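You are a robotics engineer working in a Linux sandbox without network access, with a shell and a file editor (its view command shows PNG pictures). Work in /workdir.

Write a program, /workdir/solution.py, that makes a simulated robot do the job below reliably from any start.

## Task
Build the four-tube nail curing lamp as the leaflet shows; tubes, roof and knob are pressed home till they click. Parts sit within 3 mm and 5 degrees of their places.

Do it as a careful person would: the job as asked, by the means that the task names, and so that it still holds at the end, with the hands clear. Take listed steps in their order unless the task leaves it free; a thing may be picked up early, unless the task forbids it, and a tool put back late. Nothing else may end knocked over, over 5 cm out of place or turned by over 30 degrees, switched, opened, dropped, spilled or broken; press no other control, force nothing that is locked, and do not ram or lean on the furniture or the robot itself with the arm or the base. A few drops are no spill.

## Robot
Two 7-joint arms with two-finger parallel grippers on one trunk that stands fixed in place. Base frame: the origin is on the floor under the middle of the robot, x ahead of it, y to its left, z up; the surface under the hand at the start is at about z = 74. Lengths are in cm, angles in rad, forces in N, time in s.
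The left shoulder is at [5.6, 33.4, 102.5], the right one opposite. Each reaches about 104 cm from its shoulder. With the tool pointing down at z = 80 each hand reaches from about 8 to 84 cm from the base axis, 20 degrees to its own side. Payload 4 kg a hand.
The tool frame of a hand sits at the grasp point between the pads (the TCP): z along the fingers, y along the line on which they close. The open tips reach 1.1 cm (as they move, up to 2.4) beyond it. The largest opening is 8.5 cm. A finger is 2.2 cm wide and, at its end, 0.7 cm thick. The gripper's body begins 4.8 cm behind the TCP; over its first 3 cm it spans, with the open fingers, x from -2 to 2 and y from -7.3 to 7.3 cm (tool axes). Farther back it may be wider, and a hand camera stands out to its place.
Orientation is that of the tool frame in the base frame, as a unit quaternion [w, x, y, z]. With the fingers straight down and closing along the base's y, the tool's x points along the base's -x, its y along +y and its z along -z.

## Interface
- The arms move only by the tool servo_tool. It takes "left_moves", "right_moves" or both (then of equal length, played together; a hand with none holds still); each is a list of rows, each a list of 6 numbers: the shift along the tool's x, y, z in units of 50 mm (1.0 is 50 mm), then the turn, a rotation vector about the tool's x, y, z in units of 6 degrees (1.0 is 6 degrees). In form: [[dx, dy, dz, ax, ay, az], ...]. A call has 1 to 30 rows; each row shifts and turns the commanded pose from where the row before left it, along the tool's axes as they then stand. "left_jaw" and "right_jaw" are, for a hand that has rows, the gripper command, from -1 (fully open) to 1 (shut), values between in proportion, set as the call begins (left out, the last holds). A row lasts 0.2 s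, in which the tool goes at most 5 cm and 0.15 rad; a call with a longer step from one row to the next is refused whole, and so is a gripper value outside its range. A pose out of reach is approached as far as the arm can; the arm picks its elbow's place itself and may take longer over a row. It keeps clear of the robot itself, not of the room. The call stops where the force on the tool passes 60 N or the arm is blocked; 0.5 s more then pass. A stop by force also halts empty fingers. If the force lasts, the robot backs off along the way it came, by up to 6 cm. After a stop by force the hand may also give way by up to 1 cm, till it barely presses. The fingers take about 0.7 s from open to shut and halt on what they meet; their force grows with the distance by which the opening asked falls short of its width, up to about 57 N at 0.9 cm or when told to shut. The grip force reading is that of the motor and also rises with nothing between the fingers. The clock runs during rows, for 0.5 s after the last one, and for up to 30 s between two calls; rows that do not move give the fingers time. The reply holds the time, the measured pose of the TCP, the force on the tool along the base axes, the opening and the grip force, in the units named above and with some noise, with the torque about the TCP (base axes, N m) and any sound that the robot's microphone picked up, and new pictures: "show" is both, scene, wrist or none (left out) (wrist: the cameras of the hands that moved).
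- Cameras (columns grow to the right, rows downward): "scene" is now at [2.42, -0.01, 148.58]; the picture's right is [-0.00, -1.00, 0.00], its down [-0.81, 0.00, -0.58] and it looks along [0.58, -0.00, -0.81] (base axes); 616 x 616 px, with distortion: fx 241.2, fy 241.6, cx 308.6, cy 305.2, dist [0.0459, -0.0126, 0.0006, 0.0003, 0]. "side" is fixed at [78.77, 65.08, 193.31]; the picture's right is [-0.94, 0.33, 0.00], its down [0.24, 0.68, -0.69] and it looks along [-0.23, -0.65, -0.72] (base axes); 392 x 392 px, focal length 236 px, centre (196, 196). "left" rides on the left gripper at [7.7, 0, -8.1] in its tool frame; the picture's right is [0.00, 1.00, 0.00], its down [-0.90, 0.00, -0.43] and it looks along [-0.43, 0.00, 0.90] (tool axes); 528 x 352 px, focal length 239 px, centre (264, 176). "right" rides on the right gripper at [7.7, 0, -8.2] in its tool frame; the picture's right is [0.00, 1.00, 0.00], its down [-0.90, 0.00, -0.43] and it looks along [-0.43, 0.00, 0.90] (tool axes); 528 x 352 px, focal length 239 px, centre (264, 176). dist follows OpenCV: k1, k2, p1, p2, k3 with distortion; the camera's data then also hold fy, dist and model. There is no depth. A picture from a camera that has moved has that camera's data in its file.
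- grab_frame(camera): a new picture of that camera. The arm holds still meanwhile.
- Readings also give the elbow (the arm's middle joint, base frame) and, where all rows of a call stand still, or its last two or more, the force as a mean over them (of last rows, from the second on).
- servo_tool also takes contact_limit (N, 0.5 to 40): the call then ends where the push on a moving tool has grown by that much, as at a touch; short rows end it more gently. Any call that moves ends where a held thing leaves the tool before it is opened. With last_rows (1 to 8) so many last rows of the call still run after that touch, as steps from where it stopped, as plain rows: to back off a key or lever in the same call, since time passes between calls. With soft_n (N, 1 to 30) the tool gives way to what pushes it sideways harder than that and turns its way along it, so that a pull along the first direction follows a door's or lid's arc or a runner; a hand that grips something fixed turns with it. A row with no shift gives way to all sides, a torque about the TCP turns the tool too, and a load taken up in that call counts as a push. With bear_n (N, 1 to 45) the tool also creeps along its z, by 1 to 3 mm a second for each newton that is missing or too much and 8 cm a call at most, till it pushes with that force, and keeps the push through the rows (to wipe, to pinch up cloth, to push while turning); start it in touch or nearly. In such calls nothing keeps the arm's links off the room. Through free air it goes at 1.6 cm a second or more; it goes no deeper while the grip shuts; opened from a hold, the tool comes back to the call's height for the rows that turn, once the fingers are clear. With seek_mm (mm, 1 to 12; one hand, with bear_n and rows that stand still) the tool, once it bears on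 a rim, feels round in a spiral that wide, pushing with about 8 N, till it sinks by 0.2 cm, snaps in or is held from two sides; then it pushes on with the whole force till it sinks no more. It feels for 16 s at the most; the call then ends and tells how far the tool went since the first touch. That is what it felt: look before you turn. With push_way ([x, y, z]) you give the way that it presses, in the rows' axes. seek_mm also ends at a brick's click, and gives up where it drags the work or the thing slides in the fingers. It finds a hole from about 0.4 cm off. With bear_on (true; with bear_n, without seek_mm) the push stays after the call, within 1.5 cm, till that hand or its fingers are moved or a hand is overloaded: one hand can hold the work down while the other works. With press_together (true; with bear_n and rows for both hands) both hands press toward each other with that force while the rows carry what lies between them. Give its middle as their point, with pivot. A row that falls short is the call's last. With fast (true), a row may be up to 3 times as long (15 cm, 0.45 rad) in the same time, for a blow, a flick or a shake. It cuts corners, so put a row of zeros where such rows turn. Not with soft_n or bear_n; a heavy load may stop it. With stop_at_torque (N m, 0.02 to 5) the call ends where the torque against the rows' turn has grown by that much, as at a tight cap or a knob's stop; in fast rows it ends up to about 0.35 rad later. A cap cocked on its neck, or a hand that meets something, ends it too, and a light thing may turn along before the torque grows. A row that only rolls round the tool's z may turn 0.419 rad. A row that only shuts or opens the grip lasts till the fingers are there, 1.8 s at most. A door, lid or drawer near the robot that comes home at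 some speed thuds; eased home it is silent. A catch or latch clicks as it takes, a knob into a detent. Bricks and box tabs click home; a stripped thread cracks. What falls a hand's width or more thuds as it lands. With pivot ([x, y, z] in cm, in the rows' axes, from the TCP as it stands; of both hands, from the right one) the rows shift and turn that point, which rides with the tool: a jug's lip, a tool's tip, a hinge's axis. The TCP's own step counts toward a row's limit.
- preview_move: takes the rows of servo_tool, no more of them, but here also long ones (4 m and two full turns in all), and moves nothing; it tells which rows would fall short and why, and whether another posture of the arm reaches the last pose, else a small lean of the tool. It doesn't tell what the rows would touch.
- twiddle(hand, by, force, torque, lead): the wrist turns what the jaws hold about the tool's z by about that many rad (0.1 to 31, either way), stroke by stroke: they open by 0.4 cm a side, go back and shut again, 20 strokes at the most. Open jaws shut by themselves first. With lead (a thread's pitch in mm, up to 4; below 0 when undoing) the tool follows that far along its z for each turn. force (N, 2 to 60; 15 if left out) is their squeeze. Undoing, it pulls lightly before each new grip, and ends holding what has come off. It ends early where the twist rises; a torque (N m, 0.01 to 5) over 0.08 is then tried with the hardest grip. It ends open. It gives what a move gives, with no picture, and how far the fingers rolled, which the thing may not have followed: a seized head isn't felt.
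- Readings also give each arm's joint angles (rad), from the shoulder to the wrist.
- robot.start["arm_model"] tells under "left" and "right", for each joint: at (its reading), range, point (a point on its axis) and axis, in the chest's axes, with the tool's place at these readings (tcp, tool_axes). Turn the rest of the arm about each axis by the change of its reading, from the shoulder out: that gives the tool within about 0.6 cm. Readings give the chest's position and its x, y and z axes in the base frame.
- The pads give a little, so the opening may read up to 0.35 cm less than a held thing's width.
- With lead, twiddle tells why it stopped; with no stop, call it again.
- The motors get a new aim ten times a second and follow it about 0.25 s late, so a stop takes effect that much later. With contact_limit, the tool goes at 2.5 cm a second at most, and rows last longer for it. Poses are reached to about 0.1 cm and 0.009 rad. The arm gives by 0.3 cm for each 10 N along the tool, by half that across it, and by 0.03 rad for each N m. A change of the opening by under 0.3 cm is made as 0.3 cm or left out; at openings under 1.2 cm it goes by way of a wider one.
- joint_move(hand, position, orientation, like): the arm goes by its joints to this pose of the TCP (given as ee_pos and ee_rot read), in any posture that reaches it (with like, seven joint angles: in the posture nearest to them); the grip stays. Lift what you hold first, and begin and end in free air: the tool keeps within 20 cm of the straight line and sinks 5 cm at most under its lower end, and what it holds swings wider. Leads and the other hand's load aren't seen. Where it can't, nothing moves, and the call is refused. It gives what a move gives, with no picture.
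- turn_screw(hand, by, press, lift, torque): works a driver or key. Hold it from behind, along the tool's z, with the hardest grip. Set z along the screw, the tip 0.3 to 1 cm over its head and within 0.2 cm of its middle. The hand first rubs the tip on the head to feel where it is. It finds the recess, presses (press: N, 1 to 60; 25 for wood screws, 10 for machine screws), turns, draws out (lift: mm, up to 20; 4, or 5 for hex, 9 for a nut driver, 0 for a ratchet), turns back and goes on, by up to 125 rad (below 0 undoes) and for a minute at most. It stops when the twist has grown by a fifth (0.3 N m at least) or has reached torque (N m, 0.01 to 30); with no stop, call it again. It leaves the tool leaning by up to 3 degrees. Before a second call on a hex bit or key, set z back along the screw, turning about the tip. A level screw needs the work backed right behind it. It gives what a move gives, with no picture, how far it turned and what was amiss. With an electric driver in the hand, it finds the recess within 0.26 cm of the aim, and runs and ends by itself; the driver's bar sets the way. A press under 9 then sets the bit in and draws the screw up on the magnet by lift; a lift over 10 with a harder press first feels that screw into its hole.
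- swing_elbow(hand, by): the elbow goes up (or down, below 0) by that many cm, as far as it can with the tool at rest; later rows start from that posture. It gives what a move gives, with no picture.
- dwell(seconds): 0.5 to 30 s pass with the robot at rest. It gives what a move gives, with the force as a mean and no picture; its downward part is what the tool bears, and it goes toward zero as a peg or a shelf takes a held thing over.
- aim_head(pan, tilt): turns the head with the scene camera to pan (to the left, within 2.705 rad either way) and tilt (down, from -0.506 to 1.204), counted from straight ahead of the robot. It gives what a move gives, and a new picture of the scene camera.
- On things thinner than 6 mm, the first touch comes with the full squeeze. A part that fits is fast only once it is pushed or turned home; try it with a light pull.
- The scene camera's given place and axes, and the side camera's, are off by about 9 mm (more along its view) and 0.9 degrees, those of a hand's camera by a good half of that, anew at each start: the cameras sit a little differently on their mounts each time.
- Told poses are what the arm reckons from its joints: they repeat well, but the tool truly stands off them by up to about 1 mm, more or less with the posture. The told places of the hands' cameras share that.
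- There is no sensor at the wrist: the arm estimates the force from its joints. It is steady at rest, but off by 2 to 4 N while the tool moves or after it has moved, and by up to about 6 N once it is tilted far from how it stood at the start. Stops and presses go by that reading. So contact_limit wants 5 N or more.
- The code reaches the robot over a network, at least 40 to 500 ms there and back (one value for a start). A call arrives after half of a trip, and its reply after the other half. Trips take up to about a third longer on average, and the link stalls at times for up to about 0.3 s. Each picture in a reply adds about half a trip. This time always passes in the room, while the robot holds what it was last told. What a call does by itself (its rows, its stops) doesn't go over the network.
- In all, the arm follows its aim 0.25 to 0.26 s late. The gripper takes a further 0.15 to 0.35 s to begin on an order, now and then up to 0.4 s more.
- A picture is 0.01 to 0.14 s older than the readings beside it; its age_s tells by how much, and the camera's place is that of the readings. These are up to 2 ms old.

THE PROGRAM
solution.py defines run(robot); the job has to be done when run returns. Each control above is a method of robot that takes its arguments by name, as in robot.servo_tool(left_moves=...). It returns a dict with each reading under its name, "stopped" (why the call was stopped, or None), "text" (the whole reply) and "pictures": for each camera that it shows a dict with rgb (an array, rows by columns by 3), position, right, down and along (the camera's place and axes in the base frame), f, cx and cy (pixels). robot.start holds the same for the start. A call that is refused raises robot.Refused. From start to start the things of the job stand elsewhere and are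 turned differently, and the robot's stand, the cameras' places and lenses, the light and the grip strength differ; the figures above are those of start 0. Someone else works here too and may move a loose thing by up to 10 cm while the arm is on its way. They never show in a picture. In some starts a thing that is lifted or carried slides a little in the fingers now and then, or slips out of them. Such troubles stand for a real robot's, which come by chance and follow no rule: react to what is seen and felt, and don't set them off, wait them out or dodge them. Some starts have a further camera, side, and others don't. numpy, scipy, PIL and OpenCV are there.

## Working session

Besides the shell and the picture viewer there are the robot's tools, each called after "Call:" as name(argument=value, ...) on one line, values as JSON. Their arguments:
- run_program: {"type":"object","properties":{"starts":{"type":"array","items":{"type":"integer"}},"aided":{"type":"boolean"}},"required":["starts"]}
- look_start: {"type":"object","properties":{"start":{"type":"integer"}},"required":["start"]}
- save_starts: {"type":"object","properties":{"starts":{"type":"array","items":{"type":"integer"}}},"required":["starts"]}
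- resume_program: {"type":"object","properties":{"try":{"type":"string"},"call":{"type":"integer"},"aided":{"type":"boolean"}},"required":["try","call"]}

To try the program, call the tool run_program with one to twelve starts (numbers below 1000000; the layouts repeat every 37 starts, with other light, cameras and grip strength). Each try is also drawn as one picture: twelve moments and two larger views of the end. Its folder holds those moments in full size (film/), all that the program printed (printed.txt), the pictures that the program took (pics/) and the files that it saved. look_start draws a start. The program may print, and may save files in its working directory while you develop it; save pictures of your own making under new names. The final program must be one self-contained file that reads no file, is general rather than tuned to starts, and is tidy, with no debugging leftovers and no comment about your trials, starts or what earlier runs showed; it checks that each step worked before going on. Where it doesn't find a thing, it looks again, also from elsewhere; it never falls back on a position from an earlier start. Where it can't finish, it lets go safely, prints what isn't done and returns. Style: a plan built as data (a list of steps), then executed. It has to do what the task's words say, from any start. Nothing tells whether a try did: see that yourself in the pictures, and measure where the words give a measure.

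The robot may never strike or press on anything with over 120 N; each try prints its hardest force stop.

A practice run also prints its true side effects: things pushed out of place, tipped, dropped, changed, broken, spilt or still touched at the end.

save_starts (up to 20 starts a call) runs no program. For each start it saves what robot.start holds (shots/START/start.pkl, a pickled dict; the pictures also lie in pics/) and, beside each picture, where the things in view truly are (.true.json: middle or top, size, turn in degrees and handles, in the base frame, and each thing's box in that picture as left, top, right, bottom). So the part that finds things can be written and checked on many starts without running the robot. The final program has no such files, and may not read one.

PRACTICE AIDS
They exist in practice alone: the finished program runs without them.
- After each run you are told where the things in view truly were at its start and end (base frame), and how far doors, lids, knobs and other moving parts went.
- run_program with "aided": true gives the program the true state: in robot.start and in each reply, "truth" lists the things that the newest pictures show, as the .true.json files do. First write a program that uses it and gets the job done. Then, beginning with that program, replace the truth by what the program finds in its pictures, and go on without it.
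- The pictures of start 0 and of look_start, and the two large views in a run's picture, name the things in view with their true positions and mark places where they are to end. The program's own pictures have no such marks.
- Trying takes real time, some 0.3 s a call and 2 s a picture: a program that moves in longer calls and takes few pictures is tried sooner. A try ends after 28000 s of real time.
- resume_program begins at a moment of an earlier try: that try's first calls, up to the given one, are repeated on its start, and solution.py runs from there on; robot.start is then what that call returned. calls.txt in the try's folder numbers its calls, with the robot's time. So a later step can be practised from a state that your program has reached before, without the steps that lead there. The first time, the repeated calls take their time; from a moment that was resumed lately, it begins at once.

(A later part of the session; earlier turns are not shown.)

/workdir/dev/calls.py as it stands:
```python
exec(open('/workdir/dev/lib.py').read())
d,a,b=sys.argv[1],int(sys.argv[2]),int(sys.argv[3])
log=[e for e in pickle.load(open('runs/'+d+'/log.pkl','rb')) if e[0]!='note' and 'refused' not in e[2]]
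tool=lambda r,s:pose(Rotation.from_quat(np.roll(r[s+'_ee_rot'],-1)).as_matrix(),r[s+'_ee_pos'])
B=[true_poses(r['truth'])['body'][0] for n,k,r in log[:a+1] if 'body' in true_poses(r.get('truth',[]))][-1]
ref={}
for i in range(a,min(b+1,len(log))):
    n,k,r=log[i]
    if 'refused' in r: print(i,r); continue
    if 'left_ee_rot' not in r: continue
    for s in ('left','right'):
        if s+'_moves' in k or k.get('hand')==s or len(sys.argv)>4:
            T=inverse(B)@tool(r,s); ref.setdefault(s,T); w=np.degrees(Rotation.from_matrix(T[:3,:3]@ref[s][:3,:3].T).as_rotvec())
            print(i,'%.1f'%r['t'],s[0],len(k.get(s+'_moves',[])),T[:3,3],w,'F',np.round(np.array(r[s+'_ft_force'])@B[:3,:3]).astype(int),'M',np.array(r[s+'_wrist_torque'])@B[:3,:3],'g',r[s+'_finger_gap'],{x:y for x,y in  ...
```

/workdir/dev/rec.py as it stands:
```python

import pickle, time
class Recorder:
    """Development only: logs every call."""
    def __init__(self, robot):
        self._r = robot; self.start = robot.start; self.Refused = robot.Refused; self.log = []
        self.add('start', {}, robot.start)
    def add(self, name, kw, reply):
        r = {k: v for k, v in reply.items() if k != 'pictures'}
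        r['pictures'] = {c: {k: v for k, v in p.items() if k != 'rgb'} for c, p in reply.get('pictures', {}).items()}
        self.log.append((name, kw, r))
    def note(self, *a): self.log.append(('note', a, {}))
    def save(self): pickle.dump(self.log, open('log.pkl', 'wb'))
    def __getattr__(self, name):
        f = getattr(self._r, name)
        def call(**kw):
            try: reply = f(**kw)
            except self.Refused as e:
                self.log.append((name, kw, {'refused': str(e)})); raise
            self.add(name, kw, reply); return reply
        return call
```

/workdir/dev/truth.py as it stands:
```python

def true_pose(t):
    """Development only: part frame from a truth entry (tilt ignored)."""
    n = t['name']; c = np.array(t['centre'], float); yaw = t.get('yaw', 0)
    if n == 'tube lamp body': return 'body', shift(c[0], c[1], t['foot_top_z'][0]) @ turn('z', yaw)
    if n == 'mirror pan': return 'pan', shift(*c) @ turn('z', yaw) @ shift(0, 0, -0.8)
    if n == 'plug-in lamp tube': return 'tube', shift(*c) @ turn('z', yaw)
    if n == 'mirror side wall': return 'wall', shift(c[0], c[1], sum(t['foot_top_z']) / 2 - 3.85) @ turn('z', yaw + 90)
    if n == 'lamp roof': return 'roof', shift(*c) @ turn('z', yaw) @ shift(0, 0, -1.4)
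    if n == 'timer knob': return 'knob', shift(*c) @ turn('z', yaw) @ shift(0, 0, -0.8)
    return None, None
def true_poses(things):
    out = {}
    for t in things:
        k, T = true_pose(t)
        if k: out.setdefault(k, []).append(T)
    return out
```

```bash
cd /workdir; python dev/score.py 034; for d in runs/034*; do echo $d; grep " lean \|TRUE\|seek\|Error" $d/out.txt | cut -c1-170; done
```

```text
034_start41 946s body moved 0.7/1 | p0.10 t0.03 t0.11 t0.10 t0.11 w0.06 w0.12 r0.04 k0.07 lean 0,0 | offers 4 pokes 3 clicks 28,28,28,45,28
      361 681.7 TROUBLE it had tipped 
      476 901.0 TROUBLE it had tipped 
      492 933.2 TROUBLE it had tipped 
      stop 424 stopped in row 3 (right hand): it sank and bears again, or is held from two sides; the commanded pose is now t
034_start51 1271s body moved 0.1/0 | p0.12 t0.15 t0.08 t0.08 t0.07 w0.25[ 0.04 -0.25  0.00] w0.09 r0.08 k0.08 lean 0,0 | offers 4 pokes 3 clicks 28,28,20,20,28,28
      361 893.3 TROUBLE it had tipped 
      377 930.1 TROUBLE it had tipped 
      489 1216.0 TROUBLE it had tipped 
      505 1254.5 TROUBLE it had tipped 
      stop 437 stopped in row 3 (left hand): it sank and bears again, or is held from two sides; the commanded pose is now th
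034_start86 1204s body moved 0.9/1 | p0.20 t0.07 t0.13 t0.07 t0.13 w0.12 w0.21 r0.06 k0.07 lean 0,0 | offers 4 pokes 3 clicks 20,28,20,36
      350 836.2 TROUBLE it had tipped 
      367 881.1 TROUBLE it had tipped 
      377 907.4 TROUBLE it had tipped 
      485 1141.6 TROUBLE it had tipped 
      501 1184.8 TROUBLE it had tipped 
      stop 437 stopped in row 3 (left hand): it sank and bears again, or is held from two sides; the commanded pose is now th
034_start99 1316s body moved 1.1/1 | p0.21 t0.10 t0.19 t0.09 t0.12 w0.10 w0.09 r0.01 k0.02 lean 0,0 | offers 4 pokes 4 clicks 20,20,20,20,28,28
       60 131.2 TROUBLE it sat beside its place 
       89 182.4 TROUBLE it sat beside its place 
      344 757.8 TROUBLE it slipped out of the fingers 
      345 758.6 TROUBLE the right arm was stopped (stopped (left hand): the held thing left the tool; the commanded pose is now the measured one) 
      395 868.4 TROUBLE it sat beside its place 
      457 989.5 TROUBLE it had tipped 
      473 1030.7 TROUBLE it had tipped 
      587 1266.5 TROUBLE it had tipped 
      603 1300.8 TROUBLE it had tipped 
      stop 345 stopped (left hand): the held thing left the tool; the commanded pose is now the measured one
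      stop 537 stopped in row 3 (left hand): it sank and bears again, or is held from two sides; the commanded pose is now th
runs/034_start41
318 598.4 lean 0.0  6  8 14 17 15 17 15 27 44 43 38 38 47 62 71 50 31 21 25 27 21 17 12 14 14  9  4  2  4 
318 598.4 TRUE before 90  0.04 t0 
327 611.2 lean -7.0 49 38 30 26 22 18 20 21 20 21 16 14 17 10  4  1 14 13 12  7  5  5  7  7  9 12 16 11  8 
327 611.2 TRUE after 90 -0.26 t4 
334 628.5 lean 0.5 29 33 37 38 34 23 28 28 26 33 37 33 43 57 72 78 63 53 45 42 48 55 54 48 38 31 31 34 32 
334 628.5 TRUE before -90  0.05 t0 
343 641.9 lean 0.5 30 35 43 42 36 21 27 30 26 32 36 29 40 55 66 77 60 50 44 40 47 51 50 45 35 28 27 33 36 
343 641.9 TRUE after -90  0.05 t0 
350 654.4 lean 0.5 34 37 36 35 28 23 21 29 28 34 27 33 48 61 62 75 66 45 36 43 49 49 40 32 32 34 28 23 25 
356 666.1 lean -4.0 42 33 28 33 53 75 75 52 39 32 29 31 32 29 30 35 41 51 48 39 38 36 32 25 24 28 31 29 32 
366 688.4 lean 0.5 39 33 35 42 48 49 47 44 38 37 28 34 46 56 67 71 52 37 27 29 39 42 34 30 28 31 32 31 36 
424 804.1 seek [ 0.00  0.20  0.10] STOP it sank and bears again,  False 
438 829.8 lean 0.0 35  3  3  5 12 41 61  9 21 21 24 32 54 63 69 44 33 19 23 19 12  2  2  7  7  4  4  6 13 
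438 829.8 TRUE before 90  0.04 t0 
447 841.8 lean 5.0 34  7  6  5 13 38 59  7  8  7  3  2  1  0  0  0  2  3  7  7 12 22 41 70 80 57 35 21 18 
447 841.8 TRUE after 90  0.34 t6 
455 855.7 lean 0.0  5  4  3  4  5  3  6 12 18 11  8 14 27 67 84 62 36 21 15 21 21 11 56 32 10  5  8  7 35 
455 855.7 TRUE before 90  0.05 t0 
464 867.9 lean -6.0 39 52 67 66 38 17  9  8  6  6  3  1  2  3  1  2  4  9 17 23 30 27 63 35 18 13 10  8 32 
464 867.9 TRUE after 90 -0.25 t6 
471 885.6 lean 5.0 46 45 44 44 48 58 65 62 59 61 60 63 61 41 34 36 29 28 33 45 49 52 60 67 67 56 41 31 38 
481 907.0 lean -0.5 42 37 40 38 42 52 63 60 55 48 48 54 70 73 70 65 43 29 28 40 44 46 46 44 45 45 42 41 41 
487 918.0 lean -5.0 43 47 63 74 75 67 58 50 51 51 48 42 39 35 31 34 36 36 39 58 59 59 60 61 59 55 51 40 46 
497 939.6 lean 0.0 30 29 33 36 35 35 36 39 41 36 33 33 44 62 76 70 63 48 41 40 43 42 46 59 53 44 42 39 43 
runs/034_start51
324 816.9 lean 0.0 10 18 17 11 14 17 17 25 33 30 27 21 22 50 71 70 48 39 31 35 38 32 23 21 14  9 10 13 17 
324 816.9 TRUE before 90  0.05 t0 
333 832.0 lean -4.0 36 29 20 22 30 56 75 55 34 28 24 15  7 12 10 14 20 19 22 21 14 14 16 17 15 10 13 15 17 
333 832.0 TRUE after 90 -0.25 t4 
341 850.4 lean -0.5 27 29 33 32 31 36 39 44 39 31 33 42 60 66 55 59 50 36 34 36 44 58 55 45 40 33 35 42 40 
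341 850.4 TRUE before -90 -0.02 t0 
350 866.0 lean -5.0 38 30 40 60 72 67 53 44 38 41 45 42 32 19 20 25 33 34 43 60 66 57 61 70 61 49 37 41 44 
350 866.0 TRUE after -90 -0.32 t6 
356 876.9 lean -5.0 37 29 46 65 75 65 54 43 38 38 37 28 28 17 19 27 38 43 53 68 57 52 59 57 56 44 37 40 41 
366 900.8 lean 0.0 29 30 30 27 29 34 39 46 41 30 25 28 43 59 65 62 52 44 39 40 46 48 52 52 44 35 30 39 42 
372 913.6 lean -4.5 41 33 34 43 57 74 65 46 44 42 41 40 38 20 19 21 19 18 31 46 38 29 29 38 40 36 29 27 32 
382 937.8 lean 0.0 43 48 50 49 47 53 58 55 65 57 43 42 52 59 74 60 43 26 27 36 38 33 28 35 38 30 24 23 27 
437 1078.9 seek [-0.06  0.21  0.17] STOP it sank and bears again,  False 
452 1137.8 lean 0.0 36 27  8 16 31 43 51 14 19 19 15 14 22 42 77 70 47 30 25 21 26 15  4  2  5  7  6  9  8 
452 1137.8 TRUE before 90  0.04 t0 
461 1152.9 lean 5.0 36 27 11 18 29 48 51 12  5  3  5  9 15 12  4  4  4  8 20 25 32 47 53 65 75 60 42 36 27 
461 1152.9 TRUE after 90  0.34 t6 
468 1165.0 lean 0.0 17 14 15 12  6  8  5 11 16 18 19 18 26 60 70 69 57 43 23 18 21 16 50 50 20  8  9  7 36 
468 1165.0 TRUE before 90  0.09 t0 
477 1179.6 lean -5.0 23 26 38 65 83 69 47 27 13  6  6  0  0  0  0  0  3  3  3  5 13 19 51 54 24 10  8  7 34 
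477 1179.6 TRUE after 90 -0.31 t6 
484 1199.0 lean -4.0 46 39 38 41 47 56 61 52 53 54 52 48 53 38 37 40 38 40 36 45 41 41 46 53 53 46 41 40 43 
494 1223.7 lean 0.5 47 43 44 45 45 54 59 54 52 41 33 28 37 50 58 62 50 40 35 34 36 38 34 33 36 38 34 34 37 
500 1237.3 lean 4.0 38 47 57 62 62 54 49 47 47 47 42 36 30 24 27 32 33 42 49 64 63 63 66 58 54 46 42 42 44 
510 1262.0 lean 0.0 31 30 33 34 34 37 39 43 40 33 27 27 44 62 75 73 64 53 42 40 43 41 54 49 41 34 29 33 38 
runs/034_start86
314 748.0 lean 0.0  6 10 15 22 17 19 19 30 38 43 35 36 46 51 76 59 31 25 29 30 32 19 10 14 17 11  6  3  7 
314 748.0 TRUE before 90 -0.06 t0 
323 764.9 lean -5.0 40 35 50 63 82 77 60 52 40 34 24 20 21  8  7 14 26 23 36 27 24 20 20 17 22 14  8  8  9 
323 764.9 TRUE after 90 -0.36 t6 
330 788.8 lean 0.0 33 35 33 30 35 38 40 40 36 39 37 40 50 66 73 64 57 39 41 49 55 47 57 51 53 49 39 43 48 
330 788.8 TRUE before -90 -0.05 t0 
339 805.9 lean -5.0 40 39 52 67 77 70 59 46 44 46 41 43 41 19 17 17 27 40 52 69 61 51 60 57 58 49 36 38 45 
339 805.9 TRUE after -90 -0.35 t6 
345 818.3 lean -5.0 40 43 48 57 71 69 59 48 46 44 45 47 40 28 18 23 27 42 54 51 61 52 65 57 61 50 45 41 41 
355 844.4 lean 0.5 34 35 35 31 29 31 36 38 33 34 29 37 43 53 53 67 66 47 50 44 46 47 57 50 53 39 33 36 43 
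362 863.4 lean -5.0 32 33 47 73 85 72 53 49 48 50 48 41 33 18 17 18 17 20 32 36 50 44 32 37 46 37 30 25 23 
372 889.6 lean -5.0 31 32 49 76 87 68 55 50 47 47 50 40 36 20 21 23 25 24 35 48 52 43 37 45 50 39 33 29 28 
382 915.8 lean 0.0 37 38 36 40 44 42 47 51 55 55 49 38 46 59 84 79 52 36 36 39 47 43 36 45 52 44 42 36 34 
437 1038.5 seek [-0.02  0.02  0.10] STOP it sank and bears again,  True 
449 1063.9 lean 0.0 36  4  6 10 17 57 47  8 18 21 24 19 32 47 64 41 43 25 19 17 11  4  1  2  5 10 13 12 14 
449 1063.9 TRUE before 90 -0.06 t0 
458 1080.0 lean 5.0 38  4  5  6 15 35 65  9 10  5  1  1  0  0  0  0  4  7  8 12 22 32 59 67 78 67 46 33 28 
458 1080.0 TRUE after 90  0.24 t6 
465 1092.4 lean 0.0 24 17 15 12  9  4  1  4 15 20 11 10 14 33 73 73 45 19 12 13 22 22 64 33  6  3  5  5 35 
465 1092.4 TRUE before 90 -0.05 t0 
474 1108.3 lean -5.0 17 23 42 64 64 43 30 21 21 13 12  5  3  1  1  0  2  7 12 14 14 15 63 34 11  9  9  8 36 
474 1108.3 TRUE after 90 -0.35 t6 
480 1123.9 lean 5.0 48 52 52 59 63 60 63 61 54 51 39 36 35 32 31 31 34 42 49 53 55 58 68 81 81 80 66 48 45 
489 1149.1 lean 0.0 45 47 47 53 63 59 61 56 54 50 44 45 58 65 78 69 57 47 45 48 53 51 46 41 39 39 39 37 37 
496 1167.5 lean -5.0 39 46 62 76 80 75 58 45 50 48 37 27 30 46 54 46 54 57 60 64 61 61 66 60 49 41 39 37 47 
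506 1193.2 lean 0.5 37 39 39 41 47 47 46 37 28 33 36 44 49 58 68 78 67 57 51 53 53 54 60 50 40 34 32 30 39 
runs/034_start99
421 925.1 lean 0.0 10 13 18 17 19 17 15 26 44 43 37 33 34 54 72 61 44 22  8 15 33 18 18  9 10 19 16  8  4 
421 925.1 TRUE before 90 -0.05 t0 
430 938.5 lean -5.5 25 36 56 82 77 51 37 36 32 25 26 32 36 31 31 22 28 31 26 34 30 31 22 14 14 20 19  9  4 
430 938.5 TRUE after 90 -0.35 t6 
437 950.8 lean -5.0 41 33 37 52 68 67 50 47 38 29 30 34 31 35 31 41 47 65 55 53 57 46 49 57 48 35 30 31 34 
437 950.8 TRUE before -90 -0.32 t6 
446 964.5 lean -4.5 40 37 42 57 73 75 57 48 42 38 29 32 35 31 31 30 45 61 66 53 56 56 47 58 54 41 32 30 34 
446 964.5 TRUE after -90 -0.32 t6 
452 973.9 lean -4.5 43 37 37 48 72 78 61 49 42 33 34 35 33 34 32 39 37 55 55 54 59 59 48 58 51 40 40 31 34 
462 996.3 lean -1.5 35 34 33 37 47 56 49 35 28 37 52 65 61 50 41 36 37 46 44 55 52 43 42 51 47 41 35 30 33 
468 1014.9 lean -5.0 29 33 54 77 78 55 53 47 35 26 21 21 26 24 42 49 48 36 31 34 38 33 26 23 24 28 30 31 35 
478 1037.7 lean 0.0 37 45 61 66 57 48 47 52 50 39 39 50 55 66 73 63 45 39 37 41 43 41 38 34 33 32 33 39 41 
537 1161.8 seek [ 0.02  0.11  0.18] STOP it sank and bears again,  False 
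550 1193.9 lean -4.0 43 10  7  7 15 43 66 17 25 20 12 11 22 42 65 64 39 20 13  9 15 22 12  5 12 21 19 17 10 
550 1193.9 TRUE before 90 -0.05 t0 
559 1207.4 lean 5.0 42 10  9 10 22 50 72 25 20 19 14  7 11 19 19  4  7 11 22 33 34 31 40 54 81 74 44 27 18 
559 1207.4 TRUE after 90  0.25 t6 
567 1220.5 lean -2.0 11  9  6  9 16 22 16 16 33 60 81 74 50 22 10 10  5  4  2  4  6  9 51 39 37 17  7 31 34 
567 1220.5 TRUE before 90 -0.13 t2 
576 1233.8 lean -5.0 33 34 52 71 78 61 47 31 14  8  4  3  1  1  3  0  0  0  0  2  8 12 59 34 32 14 12 38 33 
576 1233.8 TRUE after 90 -0.33 t6 
582 1250.9 lean 5.0 36 49 56 63 62 53 50 62 54 35 25 23 21 19 27 29 32 36 40 45 49 55 60 69 78 76 72 63 51 
592 1273.6 lean 0.0 33 43 46 53 54 44 32 40 37 34 39 45 52 63 70 61 49 41 34 38 43 44 45 44 41 38 38 38 40 
598 1284.9 lean -4.5 35 28 35 51 56 62 58 46 37 31 37 34 41 41 56 56 60 57 57 57 54 49 55 45 33 29 29 28 36 
608 1307.6 lean 0.5 36 38 38 38 37 39 43 44 31 20 23 29 42 61 74 76 71 61 50 48 48 49 60 51 40 35 33 30 38 
```

```bash
cd /workdir; grep -v route runs/034_start99/out.txt | awk '($1>=40 && $1<=118) || ($1>=325 && $1<=415)' | grep -v "kept body\|shifted body" | cut -c1-175; python dev/calls.py 034_start99 338 348 | cut -c1-200
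```

```text
 41  96.2 pan down [-0.04 -0.68 -0.03] [ 0.32  0.39  2.40] 
 43  98.7 pan in [-0.01 -0.07  0.09] [-1.33 -0.75 -1.70] 
 50 108.4   relate body sup 0.81 n645 ERR [-0.04 -0.05 -0.03] 0.2
 50 108.4   relate pan sup 0.82 n281 [-0.00 -0.00 -0.00][ 0.18  0.02  0.01] ERR [-0.05  0.08 -0.12] 0.3 tilt 2.1/0
 50 108.4 inspect pan sup 0.82 n281 [ 0.02  0.03 -0.10][ 2.05  0.11  0.02] ERR [-0.05  0.08 -0.12] 0.3 tilt 2.1/0
 54 122.1 recognise pan sup 0.92 n154 ERR [-0.12 -0.02  0.44] 0.3 tilt 1.4/0
 56 124.9 recognise pan sup 0.93 n115 ERR [-0.12 -0.01  0.31] 0.1 tilt 2.7/0
 56 124.9 part pan [ 58.53 -12.62  75.41] h92.1 t2.8 ERR [-0.12 -0.02  0.31] 0.1 tilt 2.8/0
 60 131.2 TROUBLE it sat beside its place 
 64 135.2   kept pan sup 0.37 n265 ERR [-0.16 -0.09  0.72] -0.0 tilt 0.3/1
 64 135.2   slid pan sup 0.66 n276 [ 0.06 -0.01  0.73][-0.23  0.02  0.08] ERR [-0.21 -0.10  0.01] -0.1 tilt 0.1/1
 64 135.2   relate body sup 0.83 n460 ERR [ 0.06 -0.04 -0.02] 0.2
 64 135.2   relate pan sup 0.60 n275 [-0.00 -0.01  0.02][-0.08 -0.07 -0.07] ERR [-0.22 -0.11  0.04] -0.2 tilt 0.2/1
 68 142.7   kept pan sup 0.74 n212 ERR [-0.24 -0.11  0.02] 0.1 tilt 0.5/1
 68 142.7   slid pan sup 0.77 n212 [-0.06  0.01  0.03][ 0.33  0.05 -0.01] ERR [-0.23 -0.10  0.00] 0.3 tilt 0.4/1
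 68 142.7   relate body sup 0.85 n364 ERR [ 0.02 -0.06 -0.01] 0.2
 68 142.7   relate pan sup 0.74 n211 [ 0.04 -0.01 -0.05][-0.42 -0.15 -0.15] ERR [-0.24 -0.11  0.02] 0.1 tilt 0.5/1
 70 146.8 pan down [ 0.02 -0.62  0.46] [-0.32 -0.49  0.80] 
 72 149.3 pan in [ 0.05 -0.00  0.51] [-1.95 -1.33 -1.90] 
 79 159.1   relate body sup 0.84 n638 ERR [ 0.05 -0.07 -0.04] 0.2
 79 159.1   relate pan sup 0.81 n265 [-0.01 -0.00  0.06][-0.04 -0.39  0.04] ERR [ 0.11 -0.07 -0.13] 0.4 tilt 1.9/2
 79 159.1 inspect pan sup 0.81 n265 [ 0.29 -0.01  0.20][-0.26 -1.88  0.16] ERR [ 0.11 -0.07 -0.13] 0.4 tilt 1.9/2
 83 172.9 recognise pan sup 0.84 n154 ERR [ 0.02 -0.07 -0.16] 0.4 tilt 1.0/2
 85 175.7 recognise pan sup 0.81 n112 ERR [ 0.04 -0.03 -0.11] 0.2 tilt 1.8/2
 85 175.7 part pan [ 58.46 -12.27  75.35] h92.3 t1.6 ERR [ 0.03 -0.06 -0.05] 0.3 tilt 1.6/2
 89 182.4 TROUBLE it sat beside its place 
 93 186.2   kept pan sup 0.76 n256 ERR [-0.07 -0.03  0.04] 0.3 tilt 0.1/0
 93 186.2   slid pan sup 0.77 n256 [-0.00 -0.00  0.05][-0.03  0.06 -0.04] ERR [-0.07 -0.02  0.02] 0.3 tilt 0.1/0
 93 186.2   relate body sup 0.78 n453 ERR [-0.02 -0.04 -0.03] 0.2
 93 186.2   relate pan sup 0.75 n256 [-0.00 -0.01 -0.02][-0.21 -0.03  0.04] ERR [-0.07 -0.03  0.04] 0.3 tilt 0.1/0
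 97 194.2   kept pan sup 0.78 n196 ERR [ 0.02 -0.05  0.05] 0.3 tilt 0.2/0
 97 194.2   slid pan sup 0.79 n196 [-0.02 -0.01  0.05][ 0.30 -0.30  0.05] ERR [ 0.00 -0.05  0.03] 0.3 tilt 0.3/0
 97 194.2   relate body sup 0.87 n343 ERR [ 0.04 -0.06 -0.00] 0.2
 97 194.2   relate pan sup 0.81 n196 [-0.00  0.00  0.01][ 0.11  0.18 -0.02] ERR [ 0.02 -0.06  0.06] 0.3 tilt 0.1/0
 99 198.8 pan down [ 0.01 -0.62 -0.02] [-1.15  1.25  1.70] 
101 201.4 pan in [ 0.03 -0.07  0.10] [ 1.58  2.14  0.20] 
108 211.6   relate body sup 0.83 n646 ERR [-0.04 -0.04 -0.03] 0.2
108 211.6   relate pan sup 0.84 n270 [-0.00 -0.01 -0.01][ 0.26  0.06  0.03] ERR [-0.09  0.08 -0.11] 0.1 tilt 2.1/0
108 211.6 inspect pan sup 0.84 n270 [ 0.08  0.02 -0.08][ 2.12  0.04 -0.09] ERR [-0.09  0.08 -0.11] 0.1 tilt 2.1/0
108 211.6 ===== plug in the lower left tube 
113 225.7 recognise tube sup 0.94 n91 ERR [-0.05  0.13 -0.00] -0.1 tilt 0.2/0
115 228.2 recognise tube sup 0.84 n94 ERR [-0.03  0.17  0.00] -0.1 tilt 0.2/0
115 228.2 part tube [ 58.82  10.55  75.81] h-90.2 t0.3 ERR [-0.05  0.12  0.01] -0.2 tilt 0.3/0
327 725.7 poke [ 0.00  0.00  0.00] [-0.00 -0.01  0.05] [-2.08  2.89  3.40]  False 
336 743.1   relate body sup 0.71 n295 ERR [ 0.06 -0.07 -0.02] -0.6
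336 743.1   relate wall sup 0.80 n372 [-0.03  0.06  0.01][ 0.03  0.28 -0.03] ERR [-0.09 -0.04 -0.05] 0.4 tilt 0.8/0
336 743.1 inspect wall sup 0.80 n372 [-0.17 -0.00 -0.04][ 0.17  0.74  0.03] ERR [-0.09 -0.04 -0.05] 0.4 tilt 0.8/0
336 743.1 ===== stand in the right wall 
339 749.8 recognise wall sup 0.78 n193 ERR [ 0.00 -0.01 -0.00] -0.1 tilt 0.0/0
341 752.7 recognise wall sup 0.84 n70 ERR [-0.00  0.02 -0.00] 0.2 tilt 0.0/0
341 752.7 part wall [ 76.01  21.00  74.79] h-179.9 t0.0 ERR [-0.01 -0.00 -0.01] 0.1 tilt 0.0/0
344 757.8 TROUBLE it slipped out of the fingers 
345 758.6 TROUBLE the right arm was stopped (stopped (left hand): the held thing left the tool; the commanded pose is now the measured one) 
357 790.1 recognise wall sup 0.77 n193 ERR [ 0.02  0.01 -0.01] -0.3 tilt 0.1/0
359 793.0 recognise wall sup 0.81 n88 ERR [ 0.02  0.07 -0.01] -0.1 tilt 0.1/0
359 793.0 part wall [ 76.02  20.60  74.79] h-0.2 t0.2 ERR [ 0.02  0.00 -0.01] -0.2 tilt 0.2/0
369 816.2   kept wall sup 0.78 n234 ERR [-0.03 -0.04 -0.03] 0.2 tilt 0.3/0
369 816.2   slid wall sup 0.80 n232 [ 0.09  0.00 -0.04][ 0.01  0.08 -0.02] ERR [-0.04 -0.07  0.02] 0.2 tilt 0.1/0
369 816.2   relate body sup 0.82 n269 ERR [-0.04 -0.09 -0.05] -0.6
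369 816.2   relate wall sup 0.82 n236 [ 0.00 -0.01  0.00][-0.08 -0.02  0.04] ERR [-0.03  0.01 -0.03] 0.2 tilt 0.1/0
373 824.0   kept wall sup 0.69 n215 ERR [-0.02 -0.07  0.03] 0.2 tilt 0.2/0
373 824.0   slid wall sup 0.78 n216 [ 0.12  0.00  0.06][ 0.04  0.14 -0.02] ERR [-0.01 -0.17 -0.00] 0.2 tilt 0.1/0
373 824.0   relate body sup 0.79 n234 ERR [-0.03 -0.02 -0.01] -0.5
373 824.0   relate wall sup 0.78 n214 [-0.00  0.11  0.04][ 0.02 -0.00 -0.03] ERR [-0.01 -0.07  0.04] 0.2 tilt 0.1/0
376 830.2 poke [ 0.00  0.00  0.00] [-0.01 -0.17  0.00] [ 0.67  1.67 -0.40] STOP the force on the tool cha False 
385 847.3   relate body sup 0.80 n310 ERR [-0.03 -0.05 -0.03] -0.5
385 847.3   relate wall sup 0.76 n361 [-0.06  0.08  0.03][-0.25  0.44 -0.10] ERR [-0.43 -0.05  0.04] -0.4 tilt 5.8/6
385 847.3 inspect wall sup 0.76 n361 [-0.11 -0.21  0.06][-0.38  5.82  0.06] ERR [-0.43 -0.05  0.04] -0.4 tilt 5.8/6
389 858.5 recognise wall sup 0.57 n207 ERR [-0.37  0.06  0.11] -0.6 tilt 5.8/6
391 861.6 recognise wall sup 0.73 n175 ERR [-0.39 -0.07  0.11] -0.6 tilt 5.7/6
391 861.6 part wall [57.97 -1.68 75.21] h92.4 t5.7 ERR [-0.39 -0.05  0.11] -0.6 tilt 5.7/6
395 868.4 TROUBLE it sat beside its place 
399 875.3   kept wall sup 0.72 n302 ERR [-0.00 -0.08  0.09] -0.5 tilt 0.3/0
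399 875.3   slid wall sup 0.77 n302 [-0.03  0.00  0.17][-0.06  0.13  0.07] ERR [-0.00 -0.06 -0.07] -0.4 tilt 0.3/0
399 875.3   relate body sup 0.79 n408 ERR [-0.02 -0.02 -0.02] -0.6
399 875.3   relate wall sup 0.76 n302 [-0.01  0.00  0.07][ 0.02  0.03 -0.02] ERR [-0.01 -0.06  0.00] -0.5 tilt 0.4/0
403 883.4   kept wall sup 0.74 n276 ERR [ 0.04 -0.00 -0.01] 0.2 tilt 0.1/0
403 883.4   slid wall sup 0.74 n276 [ 0.02 -0.01  0.01][ 0.06 -0.06 -0.02] ERR [ 0.04 -0.01 -0.02] 0.2 tilt 0.2/0
403 883.4   relate body sup 0.77 n343 ERR [-0.03 -0.03 -0.03] -0.6
403 883.4   relate wall sup 0.75 n276 [ 0.01 -0.02  0.01][-0.10 -0.06  0.04] ERR [ 0.03 -0.01 -0.00] 0.2 tilt 0.1/0
406 889.1 poke [ 0.00  0.00  0.00] [ 0.05 -0.08  0.03] [-0.40 -0.08  3.30]  False 
415 906.6   relate body sup 0.78 n488 ERR [-0.05 -0.02 -0.05] -0.6
415 906.6   relate wall sup 0.72 n325 [ 0.05 -0.00  0.07][ 0.01 -0.41 -0.07] ERR [ 0.15 -0.09  0.04] 0.0 tilt 1.1/0
415 906.6 inspect wall sup 0.72 n325 [ 0.19 -0.04  0.08][ 0.01 -1.06 -0.40] ERR [ 0.15 -0.09  0.04] 0.0 tilt 1.1/0
415 906.6 ===== tip 
338 748.9 l 1 [ 33.59 -20.07  17.85] [ 0.00  0.00  0.00] F [ 1  2  0] M [-0.31  0.17  0.06] g 8.47   
339 749.8 l 1 [ 33.59 -20.07  17.85] [ 0.00  0.00  0.00] F [ 1  2  0] M [-0.31  0.16  0.06] g 8.47   
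340 751.9 l 4 [ 33.17 -22.18  11.94] [ 0.14  0.08  0.56] F [ 2  2 -1] M [-0.36  0.36  0.02] g 2.21   
341 752.7 l 1 [ 33.19 -22.16  11.92] [ 0.14  0.08  0.56] F [ 3  2 -1] M [-0.42  0.39  0.08] g 2.21   
342 755.1 l 4 [ 33.25 -22.16   8.84] [ 0.28 -0.10  0.46] F [ 2  1  0] M [-0.15  0.23  0.05] g 2.21 {'contact_limit': 10}  
343 756.4 l 1 [ 33.24 -22.17   8.87] [ 0.14  0.08  0.56] F [ 2  1  0] M [-0.16  0.26  0.05] g 0.4   
344 757.8 l 4 [ 33.15 -22.16  11.82] [ 0.14  0.08  0.56] F [ 1  0  0] M [-0.02  0.11 -0.13] g 0.0   
345 758.6 r 0 [-24.50   3.84  25.13] [ 0.00  0.00  0.00] F [-1  1  0] M [-0.31  0.04 -0.02] g 8.52  stopped (left hand): the held thing left the tool; the comma 
346 763.4 r 0 [-24.53   7.73  34.42] [ 30.67  27.81 -57.49] F [ 0  0 -1] M [-0.23 -0.08 -0.03] g 8.52   
347 764.3 r 1 [-24.53   7.73  34.42] [ 30.63  27.84 -57.38] F [ 0  0 -1] M [-0.24 -0.08 -0.03] g 8.52   
348 766.9 r 0 [-21.83   0.38  31.36] [ 15.13  14.29 -59.28] F [ 1  0 -1] M [-0.11  0.05 -0.06] g 8.52   
```

```bash
cd /workdir; ls; wc -l src/*.py; cat dev/mk.sh; cat dev/ed.py; cat dev/wrap.py
```

```text
dev
pics
runs
shots
solution.py
src
start0
survey.py
survey2.py
   94 src/10_geometry.py
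  124 src/20_arm.py
  133 src/30_hand.py
   68 src/40_parts.py
  160 src/42_shapes.py
  192 src/44_fit.py
   96 src/46_find.py
   42 src/48_calibrate.py
  117 src/50_choose.py
  115 src/60_travel.py
  154 src/70_bench.py
  512 src/80_skills.py
   61 src/90_run.py
 1868 total
#!/bin/sh
# development build
cd /workdir && cat src/*.py dev/truth.py dev/rec.py dev/wrap.py "$@" > solution.py && python -c "import ast;ast.parse(open('solution.py').read())"
import glob
def _f(f): return f if '/' in f else glob.glob('/workdir/src/'+f+'*')[0]
def sub(f,a,b,cnt=1):
    f=_f(f); s=open(f).read(); assert a in s,(f,a); open(f,'w').write(s.replace(a,b,cnt))
def cut(f,a,b,new):
    f=_f(f); s=open(f).read(); i=s.index(a); j=s.index(b,i) if b else len(s); open(f,'w').write(s[:i]+new+s[j:])

import traceback
_job = run; _S = {}
def _fmt(a):
    if isinstance(a, Fit): return 'sup %.2f n%d' % (a.support, a.count)
    if isinstance(a, np.ndarray):
        if a.shape == (4, 4): return '%s h%.1f t%.1f' % (a[:3, 3], heading(a[:, 0]), tilt(a))
        if a.shape == (6,): return '%s%s' % (a[:3], np.degrees(a[3:]))
    if isinstance(a, str) and a.startswith('stopped'): return 'STOP ' + a.split(': ')[1][:25]
    return '' if a is None else str(a)
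def _calls(): return sum(n != 'note' and 'refused' not in r for n, k, r in _S['robot'].log) - 1 + _S.get('base', 0)
def _snapshot():
    b = _S.get('bench')
    if b is None: return
    def load(l): return l and dict(vars(l), step=[s is l.step for s in PLAN].index(True), grip=dict(vars(l.grip)))
    state = {k: v for k, v in vars(b).items() if k not in ('hands', 'to_do', 'lamp', 'done', 'placed')}; state['placed'] = [PLAN.index(s) for s in b.placed]
    _S.setdefault('snaps', {})[_calls()] = pickle.loads(pickle.dumps((state, len(PLAN) - len(b.to_do), [(h.aim, h.mount, h.told_mount, h.balance, load(h.load)) for h in b.hands])))
_init = Bench.__init__
def _bench_init(self, robot, plan): _init(self, robot, plan); _S['bench'] = self
Bench.__init__ = _bench_init
def restore(robot, folder, call):
    """Development only: the bench as it was at a call of an earlier try."""
    st = pickle.load(open('/workdir/runs/%s/log.pkl' % folder, 'rb'))[0][2]
    for s in ('left', 'right'): st['pictures'][s]['rgb'] = np.zeros((352, 528, 3), np.uint8)
    now = dict(robot.start); robot.start = st; b = Bench(robot, PLAN); b.hands[0].readings.update(now); _S['base'] = call
    for h in b.hands: h.aim = h.tool
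    try: snaps = pickle.load(open('/workdir/runs/%s/snaps.pkl' % folder, 'rb'))
    except OSError: return b
    at = max(k for k in snaps if k <= call); state, done, hands = snaps[at]; vars(b).update(state)
    b.tick_off(done); b.placed = {PLAN[i] for i in state.get('placed', ())}
    for h, (aim, h.mount, h.told_mount, h.balance, l) in zip(b.hands, hands):
        if at == call: h.aim = aim
        if l: h.load = Load(**dict(l, step=PLAN[l['step']], grip=Grip(**l['grip'])))
    return b
def trace(tag, *a):
    R = _S['robot']; extra = ''; _snapshot()
    kind = tag.split()[-1]
    T = a[0].pose if a and isinstance(a[0], Fit) else a[0] if a and getattr(a[0], 'shape', 0) == (4, 4) else None
    things = next((r['truth'] for n, k, r in R.log[::-1] if r.get('truth')), None)
    if T is not None and things:
        c = [(difference(true_pose(t)[1] @ turn('z', s), T), t) for t in things if true_pose(t)[0] == kind for s in ((0, 180) if kind in ('wall', 'roof') else (0,))]
        if c:
            d, t = min(c, key=lambda d: np.linalg.norm(d[0][:3]) + (kind != 'knob') * abs(d[0][5])); extra = 'ERR %s %.1f' % (d[:3], np.degrees(d[5]))
            if kind != 'body': extra += ' tilt %.1f/%s' % (tilt(T), t['tilt'] % 90 if t['tilt'] % 90 < 45 else t['tilt'] % 90 - 90)
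    t = next(r['t'] for n, k, r in R.log[::-1] if 't' in r)
    print('%3d %5.1f' % (_calls(), t), tag, *map(_fmt, a), extra, file=_S['out'], flush=True)
def run(robot):
    np.set_printoptions(precision=2, suppress=True, linewidth=200, sign=' ', floatmode='fixed')
    robot = _S['robot'] = Recorder(robot); _S['out'] = open('out.txt', 'w')
    try:
        globals().get('experiment', _job)(robot)
        if robot.start.get('truth') is not None:
            for cam in ('scene', 'left', 'right'): robot.grab_frame(camera=cam)
    except BaseException:
        traceback.print_exc(file=_S['out']); print('EXC', traceback.format_exc()[-150:])
    finally:
        if 'bench' in _S: robot.note('cal', {h.name: (h.mount, h.balance) for h in _S['bench'].hands})
        _S['out'].close(); robot.save(); pickle.dump(_S.get('snaps', {}), open('snaps.pkl', 'wb'))
```

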